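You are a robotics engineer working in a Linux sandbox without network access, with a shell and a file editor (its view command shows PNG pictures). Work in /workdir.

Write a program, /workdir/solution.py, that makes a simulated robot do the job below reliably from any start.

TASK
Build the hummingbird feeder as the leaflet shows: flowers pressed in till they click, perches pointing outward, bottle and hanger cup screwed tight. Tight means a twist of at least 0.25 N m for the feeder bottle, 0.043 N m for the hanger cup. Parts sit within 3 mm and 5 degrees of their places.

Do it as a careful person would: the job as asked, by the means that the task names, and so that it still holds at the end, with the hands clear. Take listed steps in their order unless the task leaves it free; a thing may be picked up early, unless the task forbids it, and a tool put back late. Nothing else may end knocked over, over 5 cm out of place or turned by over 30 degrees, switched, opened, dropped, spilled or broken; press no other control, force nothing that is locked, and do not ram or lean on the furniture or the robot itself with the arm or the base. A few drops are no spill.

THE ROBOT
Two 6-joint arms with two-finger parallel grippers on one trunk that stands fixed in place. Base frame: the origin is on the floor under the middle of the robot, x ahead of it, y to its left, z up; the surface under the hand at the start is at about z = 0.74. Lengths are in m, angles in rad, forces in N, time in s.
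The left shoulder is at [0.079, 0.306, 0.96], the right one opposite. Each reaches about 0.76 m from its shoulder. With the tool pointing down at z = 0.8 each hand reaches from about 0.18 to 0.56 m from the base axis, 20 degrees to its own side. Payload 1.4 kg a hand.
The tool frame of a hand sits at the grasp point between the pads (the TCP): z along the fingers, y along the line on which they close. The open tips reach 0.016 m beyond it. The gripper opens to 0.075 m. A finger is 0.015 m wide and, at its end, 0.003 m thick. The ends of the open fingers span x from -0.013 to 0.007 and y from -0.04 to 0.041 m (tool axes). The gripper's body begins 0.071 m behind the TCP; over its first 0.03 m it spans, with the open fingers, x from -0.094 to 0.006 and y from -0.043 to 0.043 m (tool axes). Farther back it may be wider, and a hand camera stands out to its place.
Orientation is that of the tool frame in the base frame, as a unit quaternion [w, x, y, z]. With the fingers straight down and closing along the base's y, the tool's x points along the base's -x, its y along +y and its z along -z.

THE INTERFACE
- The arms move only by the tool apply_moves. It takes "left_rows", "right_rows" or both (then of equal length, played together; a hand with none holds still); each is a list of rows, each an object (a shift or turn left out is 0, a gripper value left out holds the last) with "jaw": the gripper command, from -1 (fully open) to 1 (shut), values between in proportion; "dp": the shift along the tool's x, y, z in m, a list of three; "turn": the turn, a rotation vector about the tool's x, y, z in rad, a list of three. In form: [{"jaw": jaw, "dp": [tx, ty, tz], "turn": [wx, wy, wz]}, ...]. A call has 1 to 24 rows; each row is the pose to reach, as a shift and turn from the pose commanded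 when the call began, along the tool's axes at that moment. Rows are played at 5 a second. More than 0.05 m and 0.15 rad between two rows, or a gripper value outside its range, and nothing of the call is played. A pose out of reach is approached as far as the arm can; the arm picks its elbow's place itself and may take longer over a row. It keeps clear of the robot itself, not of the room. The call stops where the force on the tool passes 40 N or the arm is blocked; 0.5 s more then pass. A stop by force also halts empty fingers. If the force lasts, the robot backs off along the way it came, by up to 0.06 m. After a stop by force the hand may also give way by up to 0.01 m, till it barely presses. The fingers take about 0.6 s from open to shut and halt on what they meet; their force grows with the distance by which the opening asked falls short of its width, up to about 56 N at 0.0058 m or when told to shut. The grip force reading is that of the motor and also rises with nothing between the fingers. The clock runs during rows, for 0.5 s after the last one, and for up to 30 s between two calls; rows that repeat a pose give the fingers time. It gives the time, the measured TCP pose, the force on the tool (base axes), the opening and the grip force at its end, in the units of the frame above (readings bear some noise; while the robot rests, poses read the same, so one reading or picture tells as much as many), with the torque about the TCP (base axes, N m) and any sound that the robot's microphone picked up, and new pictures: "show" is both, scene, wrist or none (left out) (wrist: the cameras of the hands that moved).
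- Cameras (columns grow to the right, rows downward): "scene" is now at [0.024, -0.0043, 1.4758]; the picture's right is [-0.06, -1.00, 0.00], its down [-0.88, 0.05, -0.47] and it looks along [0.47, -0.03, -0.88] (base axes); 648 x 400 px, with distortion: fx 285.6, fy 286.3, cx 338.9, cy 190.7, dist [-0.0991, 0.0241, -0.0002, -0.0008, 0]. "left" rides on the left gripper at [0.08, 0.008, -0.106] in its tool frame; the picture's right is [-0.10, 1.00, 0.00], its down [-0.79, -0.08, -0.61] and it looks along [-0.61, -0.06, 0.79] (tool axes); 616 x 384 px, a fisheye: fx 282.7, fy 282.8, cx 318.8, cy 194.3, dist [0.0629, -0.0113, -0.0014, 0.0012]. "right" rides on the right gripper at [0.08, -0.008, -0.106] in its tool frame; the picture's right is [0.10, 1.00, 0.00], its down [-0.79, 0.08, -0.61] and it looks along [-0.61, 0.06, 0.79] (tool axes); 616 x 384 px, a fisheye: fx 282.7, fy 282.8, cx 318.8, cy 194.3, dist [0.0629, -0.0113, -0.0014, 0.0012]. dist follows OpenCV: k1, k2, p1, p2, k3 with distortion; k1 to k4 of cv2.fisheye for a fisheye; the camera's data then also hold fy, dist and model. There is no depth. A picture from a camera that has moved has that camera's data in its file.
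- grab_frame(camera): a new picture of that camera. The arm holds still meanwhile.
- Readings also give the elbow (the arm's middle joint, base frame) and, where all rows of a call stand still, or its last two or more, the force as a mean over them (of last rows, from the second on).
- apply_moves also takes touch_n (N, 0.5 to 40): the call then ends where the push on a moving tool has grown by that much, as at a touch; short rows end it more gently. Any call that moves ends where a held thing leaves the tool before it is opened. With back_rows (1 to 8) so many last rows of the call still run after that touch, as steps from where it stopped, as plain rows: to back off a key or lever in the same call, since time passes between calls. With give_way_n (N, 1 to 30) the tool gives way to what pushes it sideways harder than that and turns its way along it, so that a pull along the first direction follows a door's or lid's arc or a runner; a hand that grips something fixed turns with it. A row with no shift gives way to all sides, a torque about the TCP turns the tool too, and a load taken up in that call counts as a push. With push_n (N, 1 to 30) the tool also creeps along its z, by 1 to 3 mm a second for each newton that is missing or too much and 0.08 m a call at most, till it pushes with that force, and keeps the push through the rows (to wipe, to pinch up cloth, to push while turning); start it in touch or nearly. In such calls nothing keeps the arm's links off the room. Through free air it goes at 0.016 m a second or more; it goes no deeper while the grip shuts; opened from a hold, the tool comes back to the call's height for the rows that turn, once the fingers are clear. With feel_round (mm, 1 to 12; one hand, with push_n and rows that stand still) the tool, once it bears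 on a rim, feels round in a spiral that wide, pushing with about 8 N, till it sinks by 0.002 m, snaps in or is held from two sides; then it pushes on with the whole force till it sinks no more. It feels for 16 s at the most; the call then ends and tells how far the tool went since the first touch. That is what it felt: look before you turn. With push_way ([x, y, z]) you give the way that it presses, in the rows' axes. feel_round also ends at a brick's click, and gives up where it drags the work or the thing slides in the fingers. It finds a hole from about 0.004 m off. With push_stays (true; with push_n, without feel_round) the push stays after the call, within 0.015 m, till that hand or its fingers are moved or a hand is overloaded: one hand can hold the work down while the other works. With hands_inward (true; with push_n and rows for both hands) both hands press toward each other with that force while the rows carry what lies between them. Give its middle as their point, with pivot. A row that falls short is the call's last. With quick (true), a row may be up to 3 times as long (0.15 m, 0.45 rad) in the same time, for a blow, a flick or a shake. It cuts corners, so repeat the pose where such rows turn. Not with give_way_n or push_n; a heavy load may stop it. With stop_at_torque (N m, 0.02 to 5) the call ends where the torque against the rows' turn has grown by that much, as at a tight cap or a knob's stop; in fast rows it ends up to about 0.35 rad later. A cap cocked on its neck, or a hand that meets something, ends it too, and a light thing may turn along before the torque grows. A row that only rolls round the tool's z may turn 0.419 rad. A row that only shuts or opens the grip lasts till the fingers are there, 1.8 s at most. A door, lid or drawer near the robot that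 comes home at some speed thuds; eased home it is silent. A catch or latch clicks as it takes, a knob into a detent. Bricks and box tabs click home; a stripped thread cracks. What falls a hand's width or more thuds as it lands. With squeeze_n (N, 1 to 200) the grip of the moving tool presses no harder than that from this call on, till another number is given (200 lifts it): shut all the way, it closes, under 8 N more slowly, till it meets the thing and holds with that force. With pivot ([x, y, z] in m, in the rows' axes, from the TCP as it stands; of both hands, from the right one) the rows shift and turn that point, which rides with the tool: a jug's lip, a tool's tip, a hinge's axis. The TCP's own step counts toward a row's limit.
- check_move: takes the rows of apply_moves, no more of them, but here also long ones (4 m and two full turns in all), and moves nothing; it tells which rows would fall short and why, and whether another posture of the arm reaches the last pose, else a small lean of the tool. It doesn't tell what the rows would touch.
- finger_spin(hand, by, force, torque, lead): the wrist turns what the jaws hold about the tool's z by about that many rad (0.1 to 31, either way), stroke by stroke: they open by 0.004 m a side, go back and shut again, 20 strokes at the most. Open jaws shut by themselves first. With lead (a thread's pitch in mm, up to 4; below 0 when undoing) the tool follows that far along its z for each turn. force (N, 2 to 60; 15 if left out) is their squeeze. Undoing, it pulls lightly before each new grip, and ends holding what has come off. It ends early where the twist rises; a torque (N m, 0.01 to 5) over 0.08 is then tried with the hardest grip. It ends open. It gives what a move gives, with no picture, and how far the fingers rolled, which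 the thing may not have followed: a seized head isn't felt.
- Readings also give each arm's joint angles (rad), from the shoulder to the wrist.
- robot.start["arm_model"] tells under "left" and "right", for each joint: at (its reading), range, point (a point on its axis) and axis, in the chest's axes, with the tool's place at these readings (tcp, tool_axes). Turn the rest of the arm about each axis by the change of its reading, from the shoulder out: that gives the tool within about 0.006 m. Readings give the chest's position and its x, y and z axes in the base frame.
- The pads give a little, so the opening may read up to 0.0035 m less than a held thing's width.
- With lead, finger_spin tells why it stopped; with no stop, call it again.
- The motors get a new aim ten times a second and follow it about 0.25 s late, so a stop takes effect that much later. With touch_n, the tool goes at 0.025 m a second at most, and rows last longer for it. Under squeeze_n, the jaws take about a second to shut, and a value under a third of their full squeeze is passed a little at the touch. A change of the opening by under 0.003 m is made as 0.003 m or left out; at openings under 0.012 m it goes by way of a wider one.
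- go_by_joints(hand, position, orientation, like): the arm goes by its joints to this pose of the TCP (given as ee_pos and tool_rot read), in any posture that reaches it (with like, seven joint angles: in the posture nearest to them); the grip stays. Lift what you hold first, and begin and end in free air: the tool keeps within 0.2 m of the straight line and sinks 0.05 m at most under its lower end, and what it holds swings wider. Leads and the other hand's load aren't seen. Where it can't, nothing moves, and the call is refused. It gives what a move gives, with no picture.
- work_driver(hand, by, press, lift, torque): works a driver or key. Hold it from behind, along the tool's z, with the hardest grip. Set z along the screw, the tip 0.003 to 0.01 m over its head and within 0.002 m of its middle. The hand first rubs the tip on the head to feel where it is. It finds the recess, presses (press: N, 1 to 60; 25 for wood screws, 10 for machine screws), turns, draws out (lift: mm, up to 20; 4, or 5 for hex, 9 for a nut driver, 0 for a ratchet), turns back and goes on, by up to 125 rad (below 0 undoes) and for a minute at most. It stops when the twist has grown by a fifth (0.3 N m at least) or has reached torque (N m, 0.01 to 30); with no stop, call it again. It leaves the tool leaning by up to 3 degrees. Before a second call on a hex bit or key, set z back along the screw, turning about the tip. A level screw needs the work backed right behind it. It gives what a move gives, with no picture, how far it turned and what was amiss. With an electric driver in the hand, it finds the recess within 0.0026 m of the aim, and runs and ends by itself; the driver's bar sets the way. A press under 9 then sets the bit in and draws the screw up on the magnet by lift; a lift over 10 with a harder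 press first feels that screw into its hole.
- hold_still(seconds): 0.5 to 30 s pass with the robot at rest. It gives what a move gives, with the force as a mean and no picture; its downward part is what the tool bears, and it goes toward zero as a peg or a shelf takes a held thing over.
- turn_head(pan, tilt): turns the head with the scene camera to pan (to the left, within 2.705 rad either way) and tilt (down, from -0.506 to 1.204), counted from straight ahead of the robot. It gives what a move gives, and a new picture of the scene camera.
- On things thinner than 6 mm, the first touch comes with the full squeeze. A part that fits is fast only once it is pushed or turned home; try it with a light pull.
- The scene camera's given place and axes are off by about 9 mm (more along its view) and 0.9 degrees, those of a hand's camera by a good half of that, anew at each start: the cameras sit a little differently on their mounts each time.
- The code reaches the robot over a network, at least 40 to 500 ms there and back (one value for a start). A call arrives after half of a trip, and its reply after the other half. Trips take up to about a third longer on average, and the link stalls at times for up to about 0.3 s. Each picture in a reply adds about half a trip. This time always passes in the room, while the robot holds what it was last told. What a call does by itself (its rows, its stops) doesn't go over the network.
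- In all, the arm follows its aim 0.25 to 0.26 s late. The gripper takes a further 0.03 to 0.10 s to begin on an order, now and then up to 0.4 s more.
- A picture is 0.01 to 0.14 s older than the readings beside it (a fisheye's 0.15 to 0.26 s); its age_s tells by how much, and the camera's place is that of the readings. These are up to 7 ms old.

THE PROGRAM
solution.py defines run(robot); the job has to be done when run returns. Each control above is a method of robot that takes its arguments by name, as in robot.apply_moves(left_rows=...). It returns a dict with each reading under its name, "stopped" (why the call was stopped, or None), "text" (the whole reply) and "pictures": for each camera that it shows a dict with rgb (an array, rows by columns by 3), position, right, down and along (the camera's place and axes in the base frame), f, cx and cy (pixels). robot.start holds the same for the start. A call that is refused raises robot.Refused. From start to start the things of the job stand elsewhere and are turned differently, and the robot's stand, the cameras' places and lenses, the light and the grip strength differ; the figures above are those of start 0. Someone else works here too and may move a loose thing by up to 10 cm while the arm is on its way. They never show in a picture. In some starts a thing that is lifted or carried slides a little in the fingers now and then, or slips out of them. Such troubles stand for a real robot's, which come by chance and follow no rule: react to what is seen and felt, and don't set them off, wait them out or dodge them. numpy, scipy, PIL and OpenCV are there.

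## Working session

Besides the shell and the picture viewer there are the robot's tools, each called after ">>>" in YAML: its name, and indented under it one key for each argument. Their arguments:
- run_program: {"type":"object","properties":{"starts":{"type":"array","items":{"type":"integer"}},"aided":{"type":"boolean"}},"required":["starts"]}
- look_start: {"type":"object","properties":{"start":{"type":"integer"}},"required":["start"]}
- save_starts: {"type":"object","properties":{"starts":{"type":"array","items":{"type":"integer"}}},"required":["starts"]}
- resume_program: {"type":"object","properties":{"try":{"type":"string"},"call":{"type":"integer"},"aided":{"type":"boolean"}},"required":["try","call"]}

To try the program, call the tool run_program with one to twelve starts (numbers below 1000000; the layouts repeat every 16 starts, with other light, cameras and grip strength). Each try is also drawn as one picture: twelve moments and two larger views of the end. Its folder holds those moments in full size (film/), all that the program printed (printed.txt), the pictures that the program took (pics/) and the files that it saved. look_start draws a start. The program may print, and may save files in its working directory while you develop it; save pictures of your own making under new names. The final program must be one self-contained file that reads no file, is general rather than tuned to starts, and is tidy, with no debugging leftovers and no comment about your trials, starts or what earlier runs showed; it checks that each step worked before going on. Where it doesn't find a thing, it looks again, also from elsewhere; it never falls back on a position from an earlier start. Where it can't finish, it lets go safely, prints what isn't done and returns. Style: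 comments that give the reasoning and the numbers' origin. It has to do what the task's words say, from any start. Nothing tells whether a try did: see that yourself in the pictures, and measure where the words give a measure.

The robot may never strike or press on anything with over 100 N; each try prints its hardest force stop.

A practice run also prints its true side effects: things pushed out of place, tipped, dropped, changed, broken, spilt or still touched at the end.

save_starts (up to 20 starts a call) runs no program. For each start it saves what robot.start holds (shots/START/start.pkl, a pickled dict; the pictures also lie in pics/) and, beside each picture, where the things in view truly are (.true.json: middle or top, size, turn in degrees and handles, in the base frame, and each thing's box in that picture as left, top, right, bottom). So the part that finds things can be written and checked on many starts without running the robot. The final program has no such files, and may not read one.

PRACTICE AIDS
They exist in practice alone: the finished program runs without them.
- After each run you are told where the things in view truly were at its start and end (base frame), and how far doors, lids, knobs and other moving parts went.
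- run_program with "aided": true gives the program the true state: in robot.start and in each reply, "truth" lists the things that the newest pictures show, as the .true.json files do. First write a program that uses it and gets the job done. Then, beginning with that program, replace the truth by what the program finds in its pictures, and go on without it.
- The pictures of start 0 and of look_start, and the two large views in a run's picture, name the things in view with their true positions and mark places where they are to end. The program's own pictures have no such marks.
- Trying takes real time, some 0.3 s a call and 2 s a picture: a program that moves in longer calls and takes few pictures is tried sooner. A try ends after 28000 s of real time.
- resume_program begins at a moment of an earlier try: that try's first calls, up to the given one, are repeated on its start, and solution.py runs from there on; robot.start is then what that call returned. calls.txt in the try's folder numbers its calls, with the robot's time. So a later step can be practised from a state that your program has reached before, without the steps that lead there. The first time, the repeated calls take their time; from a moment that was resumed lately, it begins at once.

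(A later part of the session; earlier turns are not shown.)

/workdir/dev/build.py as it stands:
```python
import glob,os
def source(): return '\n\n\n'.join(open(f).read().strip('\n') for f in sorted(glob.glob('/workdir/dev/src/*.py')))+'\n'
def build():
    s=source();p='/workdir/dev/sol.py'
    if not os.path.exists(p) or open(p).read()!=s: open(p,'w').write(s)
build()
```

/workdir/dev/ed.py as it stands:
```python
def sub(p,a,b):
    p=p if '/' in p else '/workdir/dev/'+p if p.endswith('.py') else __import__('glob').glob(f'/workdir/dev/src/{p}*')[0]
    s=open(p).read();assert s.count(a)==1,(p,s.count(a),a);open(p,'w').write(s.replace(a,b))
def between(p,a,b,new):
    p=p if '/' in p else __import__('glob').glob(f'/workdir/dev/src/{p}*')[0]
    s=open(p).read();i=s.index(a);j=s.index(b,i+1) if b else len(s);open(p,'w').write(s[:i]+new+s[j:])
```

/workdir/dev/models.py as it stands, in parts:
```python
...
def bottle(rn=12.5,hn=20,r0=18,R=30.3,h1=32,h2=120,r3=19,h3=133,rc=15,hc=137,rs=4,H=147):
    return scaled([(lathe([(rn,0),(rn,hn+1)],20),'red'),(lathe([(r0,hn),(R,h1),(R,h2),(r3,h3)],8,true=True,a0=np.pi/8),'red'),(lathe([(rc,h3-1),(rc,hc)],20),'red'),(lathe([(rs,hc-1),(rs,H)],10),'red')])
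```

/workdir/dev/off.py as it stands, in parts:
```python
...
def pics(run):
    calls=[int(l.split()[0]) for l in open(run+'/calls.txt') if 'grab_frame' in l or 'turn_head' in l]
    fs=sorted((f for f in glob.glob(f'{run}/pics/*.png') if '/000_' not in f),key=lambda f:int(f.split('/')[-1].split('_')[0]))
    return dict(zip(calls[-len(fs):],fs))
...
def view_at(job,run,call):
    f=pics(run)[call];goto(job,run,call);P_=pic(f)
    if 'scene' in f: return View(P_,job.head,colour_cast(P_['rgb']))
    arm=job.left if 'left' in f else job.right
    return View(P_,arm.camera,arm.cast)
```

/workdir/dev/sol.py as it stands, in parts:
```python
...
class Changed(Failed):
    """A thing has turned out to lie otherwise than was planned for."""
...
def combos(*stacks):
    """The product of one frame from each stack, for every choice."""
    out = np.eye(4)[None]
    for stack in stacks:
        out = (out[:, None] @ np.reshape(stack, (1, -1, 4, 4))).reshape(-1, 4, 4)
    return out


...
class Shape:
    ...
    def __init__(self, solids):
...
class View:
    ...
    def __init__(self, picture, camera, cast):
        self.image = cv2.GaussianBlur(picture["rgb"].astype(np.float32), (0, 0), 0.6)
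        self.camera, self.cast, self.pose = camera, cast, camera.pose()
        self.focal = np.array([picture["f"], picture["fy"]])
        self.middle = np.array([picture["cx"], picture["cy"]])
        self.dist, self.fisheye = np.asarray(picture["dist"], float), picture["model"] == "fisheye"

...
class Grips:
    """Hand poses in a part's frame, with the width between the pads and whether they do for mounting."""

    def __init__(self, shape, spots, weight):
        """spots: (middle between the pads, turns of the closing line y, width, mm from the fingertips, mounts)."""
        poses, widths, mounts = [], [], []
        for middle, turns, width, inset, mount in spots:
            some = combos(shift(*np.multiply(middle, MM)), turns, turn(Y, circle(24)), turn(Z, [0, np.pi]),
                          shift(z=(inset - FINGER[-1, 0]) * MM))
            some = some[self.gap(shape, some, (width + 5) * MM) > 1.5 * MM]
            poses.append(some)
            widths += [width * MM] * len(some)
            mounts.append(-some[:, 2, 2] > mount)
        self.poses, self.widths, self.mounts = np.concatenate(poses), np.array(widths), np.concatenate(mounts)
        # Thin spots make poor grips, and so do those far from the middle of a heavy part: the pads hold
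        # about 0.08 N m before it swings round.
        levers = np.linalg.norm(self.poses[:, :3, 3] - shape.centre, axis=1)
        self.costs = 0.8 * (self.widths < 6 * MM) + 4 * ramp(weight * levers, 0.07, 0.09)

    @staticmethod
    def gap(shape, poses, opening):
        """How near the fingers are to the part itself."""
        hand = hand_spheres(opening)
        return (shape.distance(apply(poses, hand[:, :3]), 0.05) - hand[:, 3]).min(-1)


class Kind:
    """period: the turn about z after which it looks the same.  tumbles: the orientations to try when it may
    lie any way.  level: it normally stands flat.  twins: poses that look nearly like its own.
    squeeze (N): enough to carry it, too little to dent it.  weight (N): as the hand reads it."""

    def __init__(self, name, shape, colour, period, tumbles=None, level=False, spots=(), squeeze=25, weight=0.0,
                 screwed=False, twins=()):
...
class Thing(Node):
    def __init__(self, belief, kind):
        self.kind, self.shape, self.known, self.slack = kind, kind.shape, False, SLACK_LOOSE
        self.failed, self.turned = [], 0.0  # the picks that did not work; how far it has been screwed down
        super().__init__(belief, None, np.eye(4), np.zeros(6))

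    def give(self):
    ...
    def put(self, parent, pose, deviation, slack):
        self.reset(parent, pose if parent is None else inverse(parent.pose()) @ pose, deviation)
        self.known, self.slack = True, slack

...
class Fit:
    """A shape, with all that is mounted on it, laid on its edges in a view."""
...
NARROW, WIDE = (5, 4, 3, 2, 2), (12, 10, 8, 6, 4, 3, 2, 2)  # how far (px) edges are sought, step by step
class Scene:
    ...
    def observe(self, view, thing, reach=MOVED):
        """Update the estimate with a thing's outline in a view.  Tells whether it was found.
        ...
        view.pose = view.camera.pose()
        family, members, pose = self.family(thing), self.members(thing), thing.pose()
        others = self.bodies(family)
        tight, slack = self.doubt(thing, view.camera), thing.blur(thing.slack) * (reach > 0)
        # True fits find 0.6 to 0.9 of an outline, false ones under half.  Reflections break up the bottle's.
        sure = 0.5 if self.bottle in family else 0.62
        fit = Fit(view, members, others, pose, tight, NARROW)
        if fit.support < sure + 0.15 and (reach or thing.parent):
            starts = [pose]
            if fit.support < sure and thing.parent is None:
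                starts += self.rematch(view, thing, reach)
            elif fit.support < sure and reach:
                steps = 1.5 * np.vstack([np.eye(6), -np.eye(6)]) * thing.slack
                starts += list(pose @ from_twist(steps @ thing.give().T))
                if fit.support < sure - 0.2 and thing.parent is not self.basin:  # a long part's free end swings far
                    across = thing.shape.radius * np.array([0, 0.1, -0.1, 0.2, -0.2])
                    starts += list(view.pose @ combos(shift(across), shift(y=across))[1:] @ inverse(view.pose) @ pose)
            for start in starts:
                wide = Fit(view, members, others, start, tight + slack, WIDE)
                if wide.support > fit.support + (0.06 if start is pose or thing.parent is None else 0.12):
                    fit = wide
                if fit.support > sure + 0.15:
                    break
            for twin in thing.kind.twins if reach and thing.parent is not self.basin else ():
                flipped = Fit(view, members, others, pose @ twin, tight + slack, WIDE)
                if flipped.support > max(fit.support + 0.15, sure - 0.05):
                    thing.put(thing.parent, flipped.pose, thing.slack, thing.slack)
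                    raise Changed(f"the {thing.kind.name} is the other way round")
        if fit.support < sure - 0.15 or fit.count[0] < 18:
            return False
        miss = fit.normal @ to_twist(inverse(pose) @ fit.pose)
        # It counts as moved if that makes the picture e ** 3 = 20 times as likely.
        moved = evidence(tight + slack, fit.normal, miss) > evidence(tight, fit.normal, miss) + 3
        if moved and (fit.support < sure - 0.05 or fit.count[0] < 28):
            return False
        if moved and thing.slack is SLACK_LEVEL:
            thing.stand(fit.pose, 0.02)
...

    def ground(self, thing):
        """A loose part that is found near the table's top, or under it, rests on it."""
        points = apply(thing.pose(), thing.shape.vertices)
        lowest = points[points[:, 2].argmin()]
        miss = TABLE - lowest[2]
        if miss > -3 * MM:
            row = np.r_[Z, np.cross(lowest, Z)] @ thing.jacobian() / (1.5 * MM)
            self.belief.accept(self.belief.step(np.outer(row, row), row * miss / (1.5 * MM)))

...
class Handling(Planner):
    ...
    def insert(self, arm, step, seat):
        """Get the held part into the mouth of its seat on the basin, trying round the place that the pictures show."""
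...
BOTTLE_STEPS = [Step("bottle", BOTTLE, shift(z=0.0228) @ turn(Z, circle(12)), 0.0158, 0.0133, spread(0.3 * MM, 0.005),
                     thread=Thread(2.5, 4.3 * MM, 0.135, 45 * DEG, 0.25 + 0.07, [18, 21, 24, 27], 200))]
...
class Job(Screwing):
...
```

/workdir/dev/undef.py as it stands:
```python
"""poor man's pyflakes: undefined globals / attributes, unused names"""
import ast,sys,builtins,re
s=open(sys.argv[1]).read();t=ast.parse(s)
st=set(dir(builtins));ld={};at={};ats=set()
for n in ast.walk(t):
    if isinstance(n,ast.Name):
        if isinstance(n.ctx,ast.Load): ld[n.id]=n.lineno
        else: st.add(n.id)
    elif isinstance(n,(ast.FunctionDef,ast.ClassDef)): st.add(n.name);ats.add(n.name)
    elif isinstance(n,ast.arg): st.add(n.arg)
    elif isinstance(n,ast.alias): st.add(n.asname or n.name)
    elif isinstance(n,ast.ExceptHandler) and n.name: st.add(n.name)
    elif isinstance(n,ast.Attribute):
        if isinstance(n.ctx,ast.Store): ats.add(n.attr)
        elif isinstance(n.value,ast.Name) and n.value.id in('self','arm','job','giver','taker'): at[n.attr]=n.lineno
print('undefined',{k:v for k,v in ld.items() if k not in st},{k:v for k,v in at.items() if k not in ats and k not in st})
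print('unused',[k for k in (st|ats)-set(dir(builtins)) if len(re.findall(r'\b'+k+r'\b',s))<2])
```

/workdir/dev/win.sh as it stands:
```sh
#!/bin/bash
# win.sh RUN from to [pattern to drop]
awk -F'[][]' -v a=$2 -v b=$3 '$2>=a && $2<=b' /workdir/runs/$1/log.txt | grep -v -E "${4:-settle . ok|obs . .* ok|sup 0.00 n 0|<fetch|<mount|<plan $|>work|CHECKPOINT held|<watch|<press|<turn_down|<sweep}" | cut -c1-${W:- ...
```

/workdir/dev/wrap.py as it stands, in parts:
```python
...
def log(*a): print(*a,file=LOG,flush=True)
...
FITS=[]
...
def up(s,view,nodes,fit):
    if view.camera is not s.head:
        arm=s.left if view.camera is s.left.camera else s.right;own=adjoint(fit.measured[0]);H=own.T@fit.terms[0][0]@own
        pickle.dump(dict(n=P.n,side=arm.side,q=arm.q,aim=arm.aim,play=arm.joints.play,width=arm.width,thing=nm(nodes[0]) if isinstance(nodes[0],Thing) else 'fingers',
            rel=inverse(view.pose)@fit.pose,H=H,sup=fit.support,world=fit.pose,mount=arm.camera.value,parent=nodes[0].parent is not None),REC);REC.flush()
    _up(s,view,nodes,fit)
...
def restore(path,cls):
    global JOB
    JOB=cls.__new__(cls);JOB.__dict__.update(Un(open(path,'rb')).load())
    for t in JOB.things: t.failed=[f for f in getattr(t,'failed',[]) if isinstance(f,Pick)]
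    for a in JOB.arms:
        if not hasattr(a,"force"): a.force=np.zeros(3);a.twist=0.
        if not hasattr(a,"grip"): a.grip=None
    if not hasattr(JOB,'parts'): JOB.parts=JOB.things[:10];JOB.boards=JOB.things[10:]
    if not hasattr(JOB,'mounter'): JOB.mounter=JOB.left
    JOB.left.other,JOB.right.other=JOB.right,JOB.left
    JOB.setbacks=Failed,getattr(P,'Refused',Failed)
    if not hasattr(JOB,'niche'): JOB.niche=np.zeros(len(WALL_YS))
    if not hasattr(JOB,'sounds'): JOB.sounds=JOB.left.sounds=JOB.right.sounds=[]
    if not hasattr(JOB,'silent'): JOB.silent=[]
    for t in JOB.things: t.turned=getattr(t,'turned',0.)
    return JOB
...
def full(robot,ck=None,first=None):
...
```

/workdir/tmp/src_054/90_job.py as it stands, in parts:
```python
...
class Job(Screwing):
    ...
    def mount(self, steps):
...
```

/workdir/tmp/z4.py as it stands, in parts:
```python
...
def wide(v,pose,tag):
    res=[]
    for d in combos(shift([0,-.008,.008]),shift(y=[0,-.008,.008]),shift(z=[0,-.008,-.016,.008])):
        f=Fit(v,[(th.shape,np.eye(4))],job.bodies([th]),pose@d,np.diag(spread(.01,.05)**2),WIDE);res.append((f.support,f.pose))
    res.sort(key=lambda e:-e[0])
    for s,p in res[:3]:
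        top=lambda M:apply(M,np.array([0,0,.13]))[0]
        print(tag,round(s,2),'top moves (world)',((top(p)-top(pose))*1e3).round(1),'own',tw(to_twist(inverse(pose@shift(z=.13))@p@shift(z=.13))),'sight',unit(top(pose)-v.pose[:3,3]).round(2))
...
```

```bash
cd /workdir/dev; python3 ov.py 054:127 532-575; W=170 sh win.sh 054_start127 529 640 'settle . ok|obs . .*|sup 0.00 n 0|<fetch|<mount|<plan $|>work|CHECKPOINT held|<turn_down|<sweep'
```

```text
16
[529] <take width 54.8 grip off [-0.1 0.5 0.8 mm 0.0 0.2 0.1 deg]
[529] >hand_over right k605 w55 at [  0.   -0.  112.8] z [-0.  0. -1.] at (409.8 -105.4 87.8 | yaw 104.4 tilt 140.3)
[555] <hand_over width 54.4 grip off [-1.3 3.0 -0.6 mm -0.7 0.1 0.1 deg]
[555] >insert left seat [ 0.   0.  22.8] basin (378.0 48.5 -0.1 | yaw -29.3 tilt 0.1)
[562] <watch 1/1 in base (2.2 2.1 54.3 | yaw 119.8 tilt 0.6) sd [9.1 9.1 1.2 mm 4.6 4.6 0.2 deg] F -1.4
[567] <watch 2/2 in base (4.8 -2.2 53.7 | yaw 119.8 tilt 2.7) sd [5.2 1.3 0.7 mm 0.8 2.7 0.2 deg] F -1.4
[571] <watch 2/2 in base (4.8 -2.1 53.4 | yaw 119.9 tilt 3.0) sd [3.5 0.8 0.6 mm 0.5 1.9 0.1 deg] F -1.4
[575] <watch 2/2 in base (0.8 0.1 45.3 | yaw 120.2 tilt 0.5) sd [3.0 0.6 0.5 mm 0.4 1.6 0.1 deg] F -0.2
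[578] settle l NO 3 [0.3 0.8 -3.7 mm 0.4 -0.3 -0.2 deg] -> [1.1 0.6 -3.3 mm 0.4 -0.4 -0.0 deg]
[579] >take_aim left lag [ -2.  32.  28. -33.   7.  -4.] F [ 1.4 -0.6  8. ]
[581] <press [-0. -0. -4.] z 157.7 F [-0.8, -0.3, 2.4] w 54.4
[581] <plunge aim [ 0.   0.  22.8] at [-1.  -0.7 22.1] mouth 15.8 F [-0.8 -0.3  2.4]
[583] <watch 2/2 in base (2.3 0.6 45.4 | yaw 120.1 tilt 0.7) sd [2.7 0.6 0.5 mm 0.4 1.5 0.3 deg] F 2.4
[585] <load -1.0
[589] <watch 2/2 in base (1.0 -0.4 45.4 | yaw 120.0 tilt 0.4) sd [2.5 0.5 0.4 mm 0.3 1.4 0.1 deg] F -1.8
[592] settle l NO 3 [0.9 0.8 -3.8 mm 0.2 -0.3 0.0 deg] -> [1.1 1.5 -3.5 mm 0.2 -0.4 0.0 deg]
[593] >take_aim left lag [  5.  29.  33. -36.  10.   7.] F [ 1.3 -0.4  7.7]
[595] <press [-0. -0. -4.] z 157.6 F [1.2, -1.0, 4.1] w 54.4
[595] <plunge aim [-0.1 -0.1 22.8] at [-1.5 -1.1 22.4] mouth 15.8 F [ 1.2 -1.   4.1]
[597] <watch 2/2 in base (1.9 -0.4 45.6 | yaw 119.8 tilt 0.6) sd [2.4 0.5 0.4 mm 0.3 1.3 0.2 deg] F 4.1
[599] <load -0.8
[603] <watch 2/2 in base (0.9 -0.7 45.4 | yaw 120.1 tilt 0.4) sd [2.2 0.4 0.4 mm 0.3 1.2 0.1 deg] F -0.3
[606] settle l NO 3 [1.4 1.0 -3.8 mm 0.2 -0.4 -0.1 deg] -> [1.7 1.6 -3.6 mm 0.2 -0.4 -0.1 deg]
[607] >take_aim left lag [  4.  32.  29. -32.  11.  -1.] F [1.5 0.2 7.6]
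[609] <press [-0. -0. -4.] z 157.3 F [0.6, 0.2, 2.7] w 54.4
[609] <plunge aim [-0.6 -0.1 22.8] at [-2.1 -1.6 22.4] mouth 15.8 F [0.6 0.2 2.7]
[611] <watch 2/2 in base (0.9 -0.9 45.2 | yaw 120.1 tilt 0.7) sd [2.1 0.4 0.4 mm 0.3 1.2 0.1 deg] F 2.7
[613] <load 1.7
[617] <watch 2/2 in base (0.7 -0.7 45.2 | yaw 120.0 tilt 0.5) sd [2.0 0.4 0.4 mm 0.3 1.1 0.1 deg] F -0.1
[620] settle l NO 3 [1.9 0.6 -3.6 mm 0.3 -0.3 0.0 deg] -> [2.4 1.6 -3.5 mm 0.4 -0.4 -0.0 deg]
[621] >take_aim left lag [ -2.  32.  28. -30.  13.  -5.] F [ 0.6 -1.3  6.3]
[623] <press [-0. -0. -4.] z 157.3 F [-0.3, 0.3, 2.4] w 54.4
[623] <plunge aim [-0.7  0.6 22.8] at [-1.8 -1.2 22.2] mouth 15.8 F [-0.3  0.3  2.4]
[625] <watch 2/2 in base (0.9 -0.5 45.1 | yaw 120.1 tilt 0.8) sd [1.9 0.4 0.3 mm 0.3 1.1 0.1 deg] F 2.4
[627] <load 1.3
[631] <watch 1/2 in base (-2.0 -2.1 44.8 | yaw 120.1 tilt 0.8) sd [1.9 0.4 0.4 mm 0.3 1.1 0.2 deg] F -0.6
[635] <watch 1/2 in base (-1.5 -0.9 45.2 | yaw 120.1 tilt 0.1) sd [2.0 0.6 0.5 mm 0.3 1.1 0.3 deg] F -1.4
[638] settle l NO 3 [1.1 -1.3 -3.6 mm -0.1 -0.1 -0.1 deg] -> [1.4 -0.1 -3.2 mm -0.0 -0.1 -0.2 deg]
[639] >take_aim left lag [ -4.  28.  32. -39.  17.  -6.] F [ 1.1 -1.4  8.8]
```

View /workdir/tmp/a.png

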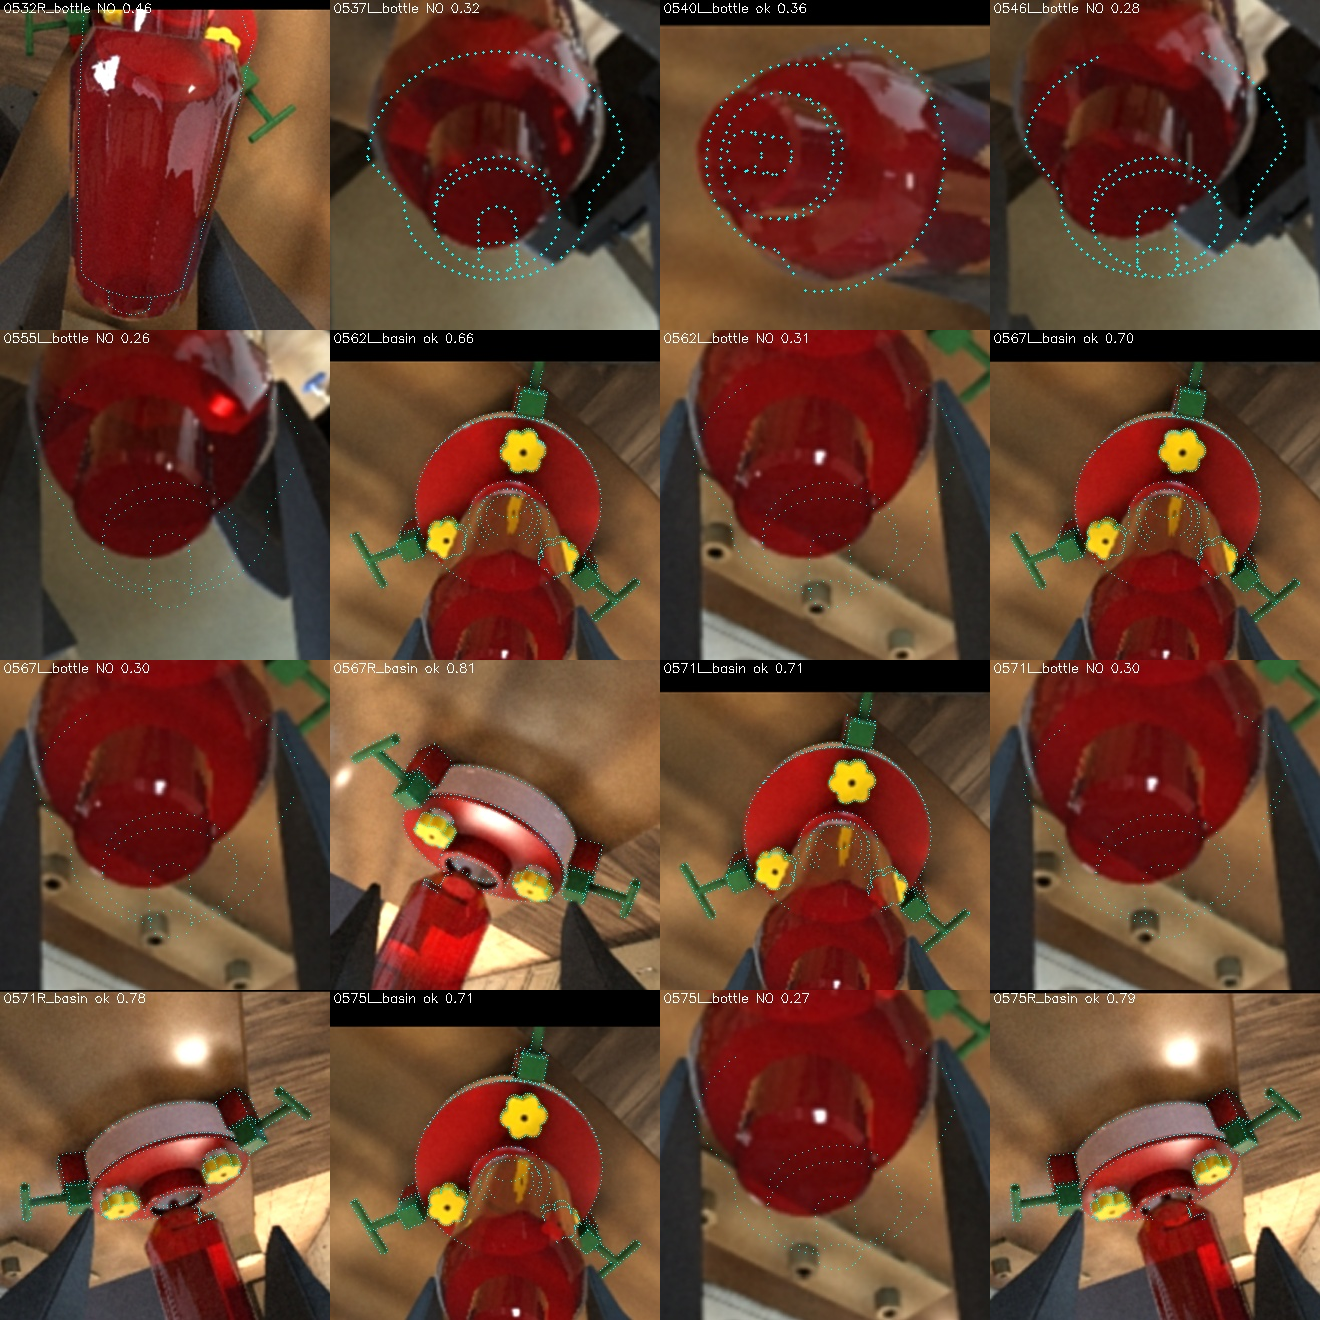

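```bash
cd /workdir/tmp/m; cat > ../tw.py <<'E'
import glob,re,sys
import numpy as np
rows=[]
for f in sorted(glob.glob('/workdir/runs/0[45]*_start*/log.txt')):
    run=f.split('/')[-2]
    if int(run[:3])<45: continue
    seq=[]
    for l in open(f):
        m=re.match(r'\[(\d+)\] obs (\w) bottle (ok|NO) sup ([\d. ]+) n (\d+)',l)
        if m:
            s=list(map(float,m[4].split()))
            if len(s)>=3: seq.append('%s%s:%+.2f(%.2f)'%(m[1],m[2],s[-1]-max(s[:-1]),s[-1]))
        if 'IDENT' in l and '-> bottle(' in l: seq.append('|ID '+l.split('[')[-1].split(']')[0].split()[0])
        if 'other way round' in l and 'bottle' in l: seq.append('FLIP')
        if 'CHECKPOINT held bottle' in l: seq.append('/held')
        if 'CHECKPOINT screw bottle' in l: break
    pos=[x for x in seq if ':+' in x]
    print(run,len(seq),' '.join(x for x in seq if ':+' in x or ':' not in x or ':-0.0' in x)[:400])
E
python3 ../tw.py
```

```text
045_start49 0 
046_start64 12 |ID 0.66 /held 541R:-0.03(0.60) 549L:+0.00(0.51) |ID 0.64 /held
046_start65 7 |ID 0.63 /held 1770L:-0.07(0.51)
046_start66 1 |ID 0.66
046_start67 11 |ID 0.62 /held |ID 0.62 /held
046_start68 1 |ID 0.58
046_start69 13 |ID 0.52 /held 628R:-0.01(0.55) 643R:+0.00(0.52) 643L:-0.02(0.57) 646R:-0.01(0.53) 646L:-0.06(0.56) 653R:-0.09(0.39)
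046_start70 5 |ID 0.75 625L:+0.67(0.74) /held 660R:-0.06(0.55)
046_start71 7 |ID 0.71 /held 685L:-0.02(0.57) 696R:-0.05(0.56)
046_start72 9 |ID 0.55 /held 697L:-0.02(0.56) 700L:-0.02(0.54) 700R:-0.01(0.64) 707L:-0.01(0.57) 707R:-0.01(0.54)
046_start73 6 |ID 0.59 /held
046_start74 27 |ID 0.49 |ID 0.52 |ID 0.58 |ID 0.57 |ID 0.59 /held 1101R:-0.06(0.53) 1104L:-0.01(0.54) 1111L:-0.06(0.46) 1116L:-0.04(0.48) 1124L:-0.05(0.47) 1124R:-0.04(0.49) 1129L:-0.04(0.47) 1136L:-0.06(0.43) 1141L:-0.01(0.47) 1148L:-0.05(0.45) 1155L:+0.00(0.47) 1155R:-0.05(0.61)
046_start75 14 |ID 0.6 /held 540L:-0.06(0.49) 558L:-0.06(0.51) 566L:-0.09(0.52) 566R:-0.02(0.56) 571L:-0.04(0.54) 583L:-0.06(0.52)
047_start76 6 |ID 0.55 /held
047_start77 6 |ID 0.61 /held
047_start78 4 |ID 0.63 /held
047_start79 21 |ID 0.59 /held 537L:+0.00(0.04) 541L:-0.03(0.07) |ID 0.6 /held 578L:+0.00(0.15) 582L:-0.07(0.62) 603L:-0.01(0.03) 607L:-0.05(0.06) |ID 0.56 /held
047_start80 11 |ID 0.73 /held 443L:-0.01(0.63) 450L:-0.03(0.54) 459L:-0.03(0.54) 462L:-0.05(0.56) 467L:-0.03(0.55)
047_start81 7 |ID 0.54 /held
047_start82 5 |ID 0.62 /held
047_start84 9 |ID 0.48 /held
047_start85 9 |ID 0.67 661R:-0.07(0.05) 665R:-0.02(0.01) |ID 0.61 685L:+0.06(0.67) /held 702L:+0.10(0.66) 723R:-0.03(0.51)
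047_start87 8 |ID 0.53 /held
047_start88 4 |ID 0.75 /held
047_start90 18 |ID 0.55 538L:-0.08(0.04) 543L:-0.05(0.09) |ID 0.55 584L:+0.00(0.07) 587L:-0.04(0.08) |ID 0.63 630L:-0.09(0.17) 633L:-0.03(0.08) |ID 0.51 /held
048_start106 8 |ID 0.57 /held 488R:+0.00(0.57) 507R:-0.02(0.65) 512R:-0.05(0.61)
048_start122 5 |ID 0.61 /held
048_start83 4 |ID 0.54 /held
048_start86 4 |ID 0.71 532L:+0.63(0.72) /held
048_start89 4 |ID 0.59 /held 463R:-0.02(0.51)
048_start91 16 |ID 0.56 /held 498L:-0.02(0.59) 506L:-0.03(0.60) 511L:+0.00(0.61) 516L:-0.02(0.62) 521L:-0.01(0.60) 533L:-0.01(0.59) 538L:-0.04(0.62) 557L:-0.04(0.56) 563L:-0.04(0.57)
048_start92 6 |ID 0.56 /held 634L:-0.01(0.53)
048_start93 7 |ID 0.66 /held
048_start94 7 |ID 0.51 /held 617L:-0.07(0.47) 620L:-0.03(0.51) 624L:-0.05(0.51)
048_start95 11 |ID 0.61 /held 671L:-0.09(0.50) 675L:-0.03(0.51) 678L:+0.00(0.64) 685L:-0.07(0.57)
048_start96 1 |ID 0.54
048_start98 52 |ID 0.57 /held 624R:-0.08(0.19) 629L:-0.03(0.33) 633L:-0.05(0.27) 645L:-0.08(0.23) 651L:-0.07(0.24) 656L:-0.06(0.26) 660L:-0.05(0.28) 663L:-0.04(0.26) 670L:-0.03(0.27) 675L:-0.04(0.25) 683L:+0.00(0.30) 688L:-0.07(0.26) 696L:-0.02(0.28) 701L:-0.05(0.26) 709L:-0.03(0.25) 713L:+0.02(0.32) 720L:-0.04(0.27) 724L:-0.01(0.28) 731L:-0.03(0.27) 735L:-0.03(0.26) 742L:-0.01(0.29) 746L:-0.02(0.27) 753L:-0.05(
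049_start100 23 |ID 0.58 672R:+0.00(0.71) 679R:+0.01(0.58) /held 683R:-0.09(0.46) FLIP 713L:-0.04(0.04) 717L:-0.02(0.02) |ID 0.62 /held
049_start101 1 |ID 0.66
049_start102 12 |ID 0.68 868L:+0.03(0.69) /held 872L:-0.09(0.48)
049_start103 16 |ID 0.56 519R:-0.07(0.54) /held
049_start104 36 |ID 0.68 /held 581R:-0.09(0.46) 597L:-0.08(0.08) 616L:-0.04(0.13) 621L:-0.08(0.09) 622L:-0.04(0.11) 624L:-0.06(0.11) 631L:-0.06(0.10) 650R:+0.00(0.06) 654R:-0.05(0.04) 699R:-0.02(0.05) 703R:-0.03(0.06) 749R:-0.05(0.01) 753R:-0.06(0.05) 814R:-0.06(0.22) 818R:-0.03(0.10) 862R:-0.03(0.04) 866R:-0.01(0.06) 911R:-0.04(0.04) 915R:-0.02(0.05) 987L:-0.04(0.02) 1038L:+0.00(0.06) 1087L:-0.05(0.22) 1091L:-0.
049_start105 14 |ID 0.55 /held
049_start107 1 |ID 0.67
049_start108 14 |ID 0.51 533R:-0.05(0.63) 535R:-0.02(0.75) 540R:-0.02(0.64) /held
049_start109 11 |ID 0.68 468R:-0.06(0.38) /held
049_start110 13 |ID 0.59 570R:-0.08(0.59) 581R:-0.01(0.56) /held
049_start97 14 |ID 0.77 /held
049_start99 14 |ID 0.67 /held
050_start101 18 508R:-0.09(0.54) |ID 0.56 580L:-0.07(0.49) 582L:+0.00(0.50) /held
051_start107 13 /held
052_start104 18 |ID 0.63 625R:-0.09(0.50) 628R:-0.01(0.74) 634R:+0.00(0.69) /held 637R:-0.03(0.57)
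053_start111 12 |ID 0.65 /held
053_start112 14 |ID 0.72 433R:-0.04(0.65) 438R:-0.07(0.49) /held 441R:-0.08(0.58)
053_start113 18 |ID 0.55 /held
053_start114 14 |ID 0.56 /held
053_start115 16 |ID 0.53 /held
053_start116 19 |ID 0.6 /held 638L:-0.09(0.30) 653L:-0.09(0.34)
053_start117 18 |ID 0.59 431R:-0.05(0.45) |ID 0.61 /held
053_start118 14 |ID 0.67 507L:+0.04(0.69) 515L:-0.02(0.57) /held
053_start119 13 |ID 0.69 /held
053_start120 20 |ID 0.65 /held 608L:-0.03(0.08) 612L:+0.00(0.08) |ID 0.56 /held
053_start121 12 |ID 0.65 /held
053_start123 16 |ID 0.5 /held
054_start124 14 |ID 0.52 575R:-0.03(0.63) 577R:-0.04(0.64) 584R:-0.06(0.56) /held
054_start125 13 |ID 0.67 /held
054_start126 14 |ID 0.66 494R:-0.09(0.44) 497R:-0.03(0.56) /held 507R:-0.03(0.57)
054_start127 84 |ID 0.53 522R:+0.13(0.58) 524R:+0.12(0.59) 529R:-0.02(0.35) /held 532R:+0.02(0.46) 792L:-0.07(0.06) 796L:-0.06(0.07) |ID 0.51 811L:-0.07(0.30) 828L:-0.03(0.04) 832L:-0.03(0.03) |ID 0.51 851R:+0.02(0.31) 869R:+0.03(0.35) 883R:+0.03(0.30) 887R:-0.01(0.37) 893R:+0.01(0.30) 903R:+0.01(0.26) /held 907R:+0.02(0.32) 915L:+0.01(0.51) 948L:-0.04(0.00) 952L:-0.07(0.08) |ID 0.55 /held
054_start128 14 |ID 0.64 456R:-0.05(0.69) /held 464R:-0.06(0.56)
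054_start129 16 |ID 0.58 /held
054_start130 14 |ID 0.74 720R:+0.02(0.60) 722R:-0.07(0.44) /held
054_start131 15 |ID 0.52 FLIP /held
054_start132 18 |ID 0.5 /held
054_start133 20 |ID 0.57 604R:-0.08(0.06) 607R:-0.01(0.15) |ID 0.69 /held
054_start136 13 |ID 0.71 587R:-0.05(0.60) /held
054_start138 13 |ID 0.61 543L:-0.08(0.54) 552L:-0.09(0.60) /held
```

```bash
cd /workdir/dev; cat ed.py; python3 - <<'E'
import sys; sys.path.insert(0,'/workdir/dev')
from ed import *
sub('60','''            for twin in thing.kind.twins if reach and thing.parent is not self.basin else ():
                flipped = Fit(view, members, others, pose @ twin, tight + slack, WIDE)
                if flipped.support > max(fit.support + 0.15, sure - 0.05):
                    thing.put(thing.parent, flipped.pose, thing.slack, thing.slack)
                    raise Changed(f"the {thing.kind.name} is the other way round")
''','''            if len(thing.kind.twins) and reach and thing.parent is not self.basin:
                flipped = max((Fit(view, members, others, start, tight + slack, WIDE)
                               for start in combos(starts if thing.parent else pose, thing.kind.twins)),
                              key=lambda fit: fit.support)
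                if max(flipped.support, fit.support) > sure - 0.05:
                    self.weigh_ends(thing, fit, flipped)
''')
sub('60','''    def ground(self, thing):''','''    @staticmethod
    def weigh_ends(thing, fit, flipped):
        """Only an eighth of the outline tells one end from the other, so the views' hints are added up.

        By chance the two fits differ by up to 0.04.
        """
        thing.reversed = max(thing.reversed + flipped.support - fit.support - 0.04, 0)
        if thing.reversed > 0.11:
            thing.reversed = 0.0
            thing.put(thing.parent, flipped.pose, thing.slack, thing.slack)
            raise Changed(f"the {thing.kind.name} is the other way round")

    def ground(self, thing):''')
sub('55','''        super().__init__(belief, None, np.eye(4), np.zeros(6))
''','''        self.reversed = 0.0  # how much speaks for its lying the other way round
        super().__init__(belief, None, np.eye(4), np.zeros(6))
''')
E
sed -i "s/    for t in JOB.things: t.turned=getattr(t,'turned',0.)/    for t in JOB.things: t.turned=getattr(t,'turned',0.);t.reversed=getattr(t,'reversed',0.)/" wrap.py; python3 build.py; python3 undef.py sol.py; awk 'length>120' sol.py; cat off.py; ls /workdir/runs/054_start127/ck
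```

```text
def sub(p,a,b):
    p=p if '/' in p else '/workdir/dev/'+p if p.endswith('.py') else __import__('glob').glob(f'/workdir/dev/src/{p}*')[0]
    s=open(p).read();assert s.count(a)==1,(p,s.count(a),a);open(p,'w').write(s.replace(a,b))
def between(p,a,b,new):
    p=p if '/' in p else __import__('glob').glob(f'/workdir/dev/src/{p}*')[0]
    s=open(p).read();i=s.index(a);j=s.index(b,i+1) if b else len(s);open(p,'w').write(s[:i]+new+s[j:])
undefined {} {}
unused []
"""offline views"""
from t7 import *
import json
def pics(run):
    calls=[int(l.split()[0]) for l in open(run+'/calls.txt') if 'grab_frame' in l or 'turn_head' in l]
    fs=sorted((f for f in glob.glob(f'{run}/pics/*.png') if '/000_' not in f),key=lambda f:int(f.split('/')[-1].split('_')[0]))
    return dict(zip(calls[-len(fs):],fs))
def plays(run):
    out=[];f=open(run+'/fr.pkl','rb')
    try:
        while 1: out.append(pickle.load(f))
    except EOFError: return out
def pic(f):
    d=json.load(open(f[:-4]+'.json'));d['rgb']=cv2.imread(f)[:,:,::-1];return d
def goto(job,run,call):
    for arm in job.arms:
        p=[x for x in plays(run) if x['side']==arm.side and x['n']<=call]
        if p: arm.joints.read=p[-1]['q'];arm.hand.value=arm.hand.prior=np.eye(4)
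def view_at(job,run,call):
    f=pics(run)[call];goto(job,run,call);P_=pic(f)
    if 'scene' in f: return View(P_,job.head,colour_cast(P_['rgb']))
    arm=job.left if 'left' in f else job.right
    return View(P_,arm.camera,arm.cast)
1073.pkl
1078.pkl
1096.pkl
1184.pkl
1204.pkl
1254.pkl
1353.pkl
1364.pkl
169.pkl
188.pkl
230.pkl
249.pkl
263.pkl
283.pkl
301.pkl
321.pkl
346.pkl
366.pkl
386.pkl
399.pkl
419.pkl
433.pkl
45.pkl
511.pkl
529.pkl
775.pkl
820.pkl
858.pkl
876.pkl
903.pkl
927.pkl
994.pkl
```

```bash
cd /workdir/dev; python3 - <<'E'
import sys; sys.path.insert(0,'/workdir/dev')
from ed import *
sub('60','''            starts = [pose]
            if fit.support < sure and thing''','''            starts, most = [pose], fit.support
            if fit.support < sure and thing''')
sub('60','''                wide = Fit(view, members, others, start, tight + slack, WIDE)
''','''                wide = Fit(view, members, others, start, tight + slack, WIDE)
                most = max(most, wide.support)
''')
sub('60','''                flipped = max((Fit(view, members, others, start, tight + slack, WIDE)
                               for start in combos(starts if thing.parent else pose, thing.kind.twins)),
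                              key=lambda fit: fit.support)
                if max(flipped.support, fit.support) > sure - 0.05:
                    self.weigh_ends(thing, fit, flipped)
''','''                flipped = max((Fit(view, members, others, start, tight + slack, WIDE)
                               for start in combos(starts if thing.parent else pose, thing.kind.twins)),
                              key=lambda fit: fit.support)
                if max(flipped.support, most) > sure - 0.05:
                    self.weigh_ends(thing, flipped.pose, flipped.support - most)
''')
between('60','''    @staticmethod
    def weigh_ends''','''    def ground(self''','''    @staticmethod
    def weigh_ends(thing, flipped, hint):
        """Only an eighth of the outline tells one end from the other, so the hints of several views are added up."""
        thing.reversed = max(thing.reversed + hint - 0.04, 0)  # that much comes by chance
        if thing.reversed > 0.11:
            thing.reversed = 0.0
            thing.put(thing.parent, flipped, thing.slack, thing.slack)
            raise Changed(f"the {thing.kind.name} is the other way round")

''')
E
python3 build.py; python3 undef.py sol.py; awk 'length>120' sol.py; cd /workdir/tmp/m; cat > ../tw2.py <<'E'
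import glob,re,sys
for name,sure,nt in (('bottle',.5,1),('cup',.62,4)):
  for f in sorted(glob.glob('/workdir/runs/0[45]*_start*/log.txt')):
    run=f.split('/')[-2]
    if int(run[:3])<53: continue
    S=0;top=0;out=[];on=True
    for l in open(f):
        m=re.match(r'\[(\d+)\] obs (\w) '+name+r' (ok|NO) sup ([\d. ]+) n (\d+)',l)
        if m:
            s=list(map(float,m[4].split()))
            if len(s)>=2+nt and max(s)>sure-.05:
                S=max(S+max(s[-nt:])-max(s[:-nt])-.04,0)
                if S>0: out.append((m[1],round(S,2)))
        if 'CHECKPOINT screw '+name in l: break
    if out: print(name,run,out)
E
python3 ../tw2.py; grep -l "other way round" /workdir/runs/05*/log.txt; grep -h -B3 "other way round" /workdir/runs/05[34]*/log.txt | cut -c1-200
cat > ../tw3.py <<'E'
import sys; sys.path.insert(0,'/workdir/dev')
from off import *
import wrap
run='/workdir/runs/054_start127'
job=restore(run+'/ck/529.pkl',Job)
b=job.bottle
print(b.parent is job.right.hand)
ps_=pics(run)
for c in [c for c in ps_ if 529<=c<=533]:
    v=view_at(job,run,c)
    try: print(c,ps_[c][-14:],job.observe(v,b),b.reversed,[round(f.support,2) for f in FITS][-40:])
    except Changed as e: print(c,e)
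E
OMP_NUM_THREADS=1 python3 ../tw3.py
```

```text
undefined {} {}
unused []
bottle 054_start127 [('522', 0.09), ('524', 0.17), ('532', 0.15)]
cup 053_start112 [('709', 0.02)]
/workdir/runs/054_start131/log.txt
[537] <plan_slide (385.4 -47.6 1.1 | yaw -32.3 tilt 0.2) unease 0.2 edge 0.289 none
[537] <plan 
[537] >grasp right bottle (451.3 -178.6 25.6 | yaw -1.8 tilt 88.1) k180 w55 at [ 4.8  0.  56. ] z [-1.  0. -0.] open 71 tilt 2 c 1.5
[542] FAILED the bottle is the other way round
True
529 /583_right.png False 0.0 [np.float64(0.12), np.float64(0.02), np.float64(0.12), np.float64(0.35), np.float64(0.41), np.float64(0.27), np.float64(0.27), np.float64(0.35), np.float64(0.21), np.float64(0.13), np.float64(0.27), np.float64(0.22), np.float64(0.41), np.float64(0.39), np.float64(0.41), np.float64(0.17), np.float64(0.31), np.float64(0.27), np.float64(0.41), np.float64(0.33), np.float64(0.11), np.float64(0.11), np.float64(0.17), np.float64(0.1), np.float64(0.27), np.float64(0.19), np.float64(0.22), np.float64(0.18), np.float64(0.22), np.float64(0.16), np.float64(0.04), np.float64(0.03), np.float64(0.04), np.float64(0.06), np.float64(0.14), np.float64(0.07), np.float64(0.04), np.float64(0.09), np.float64(0.07), np.float64(0.05)]
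532 /586_right.png False 0.10773610180398593 [np.float64(0.12), np.float64(0.05), np.float64(0.18), np.float64(0.46), np.float64(0.45), np.float64(0.37), np.float64(0.45), np.float64(0.38), np.float64(0.52), np.float64(0.18), np.float64(0.58), np.float64(0.32), np.float64(0.42), np.float64(0.44), np.float64(0.38), np.float64(0.14), np.float64(0.5), np.float64(0.44), np.float64(0.4), np.float64(0.37), np.float64(0.12), np.float64(0.16), np.float64(0.24), np.float64(0.15), np.float64(0.25), np.float64(0.24), np.float64(0.27), np.float64(0.24), np.float64(0.34), np.float64(0.26), np.float64(0.1), np.float64(0.05), np.float64(0.09), np.float64(0.11), np.float64(0.12), np.float64(0.09), np.float64(0.06), np.float64(0.12), np.float64(0.1), np.float64(0.15)]
```

```bash
cd /workdir; cat > solution.py <<'E'
import sys; sys.path.insert(0,'/workdir/dev')
from wrap import *
def first(job):
    job.fetch_, n = job.fetch, [0]
    def fetch(steps):
        n[0]+=1
        return job.right if n[0]==1 else job.fetch_(steps)
    Job_fetch=Job.fetch
    Job.fetch=lambda s,steps:(n.__setitem__(0,n[0]+1) or (s.right if n[0]==1 else Job_fetch(s,steps)))
    del job.fetch_
    job.mount(BOTTLE_STEPS)
def run(robot): full(robot,'/workdir/runs/054_start127/ck/529.pkl',first)
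E
```

```text
(no output)
```

>>> resume_program:
  try: "054_start127"
  call: 529

```text
start 127: the program ran to its end; ended at 1493 s after 206 calls; force stops 0; side effects: none; picture: runs/055_start127/film.png
truly, at the start (base frame, m): feeder basin middle [0.502, -0.044, 0.76], turned 178.0 degrees; feeder cover middle [0.424, 0.169, 0.749], turned 5.0 degrees; feeder perch middle [0.558, -0.255, 0.765], turned 180.0 degrees; feeder perch middle [0.542, -0.517, 0.747], turned 173.0 degrees; feeder perch middle [0.578, -0.182, 0.747], turned -97.0 degrees; feeder flower middle [0.52, 0.343, 0.752], turned -121.0 degrees; feeder flower middle [0.589, 0.089, 0.76], turned -105.0 degrees; feeder flower middle [0.458, 0.284, 0.752], turned 152.0 degrees; feeder bottle middle [0.457, -0.128, 0.767], turned 76.0 degrees; hanger cup middle [0.387, -0.441, 0.763], turned -137.0 degrees; bottle rack middle [0.43, -0.26, 0.755], turned -90.0 degrees; perch board middle [0.555, -0.33, 0.755], turned -90.0 degrees; flower board middle [0.563, 0.193, 0.752], turned -91.0 degrees; water filter leaflet middle [0.731, -0.29, 0.873], turned 90.0 degrees
truly, at the end (base frame, m): feeder basin middle [0.381, 0.054, 0.76], turned 179.0 degrees; feeder cover middle [0.38, 0.045, 0.775], turned -61.0 degrees; feeder perch middle [0.31, 0.006, 0.761], turned -151.0 degrees; feeder perch middle [0.381, 0.127, 0.761], turned 90.0 degrees; feeder perch middle [0.45, 0.005, 0.761], turned -31.0 degrees; feeder flower middle [0.415, 0.025, 0.772], turned -120.0 degrees; feeder flower middle [0.346, 0.026, 0.772], turned -134.0 degrees; feeder flower middle [0.381, 0.086, 0.772], turned 59.0 degrees; feeder bottle middle [0.376, 0.032, 0.839], turned 7.0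 degrees; hanger cup middle [0.387, -0.441, 0.763], turned -137.0 degrees; bottle rack middle [0.43, -0.26, 0.755], turned -90.0 degrees; perch board middle [0.554, -0.33, 0.755], turned -89.0 degrees
Giving up the left fingers have not closed on the bottle
undone ['bottle', 'hanger cup'] real 1088 cpu 143
```

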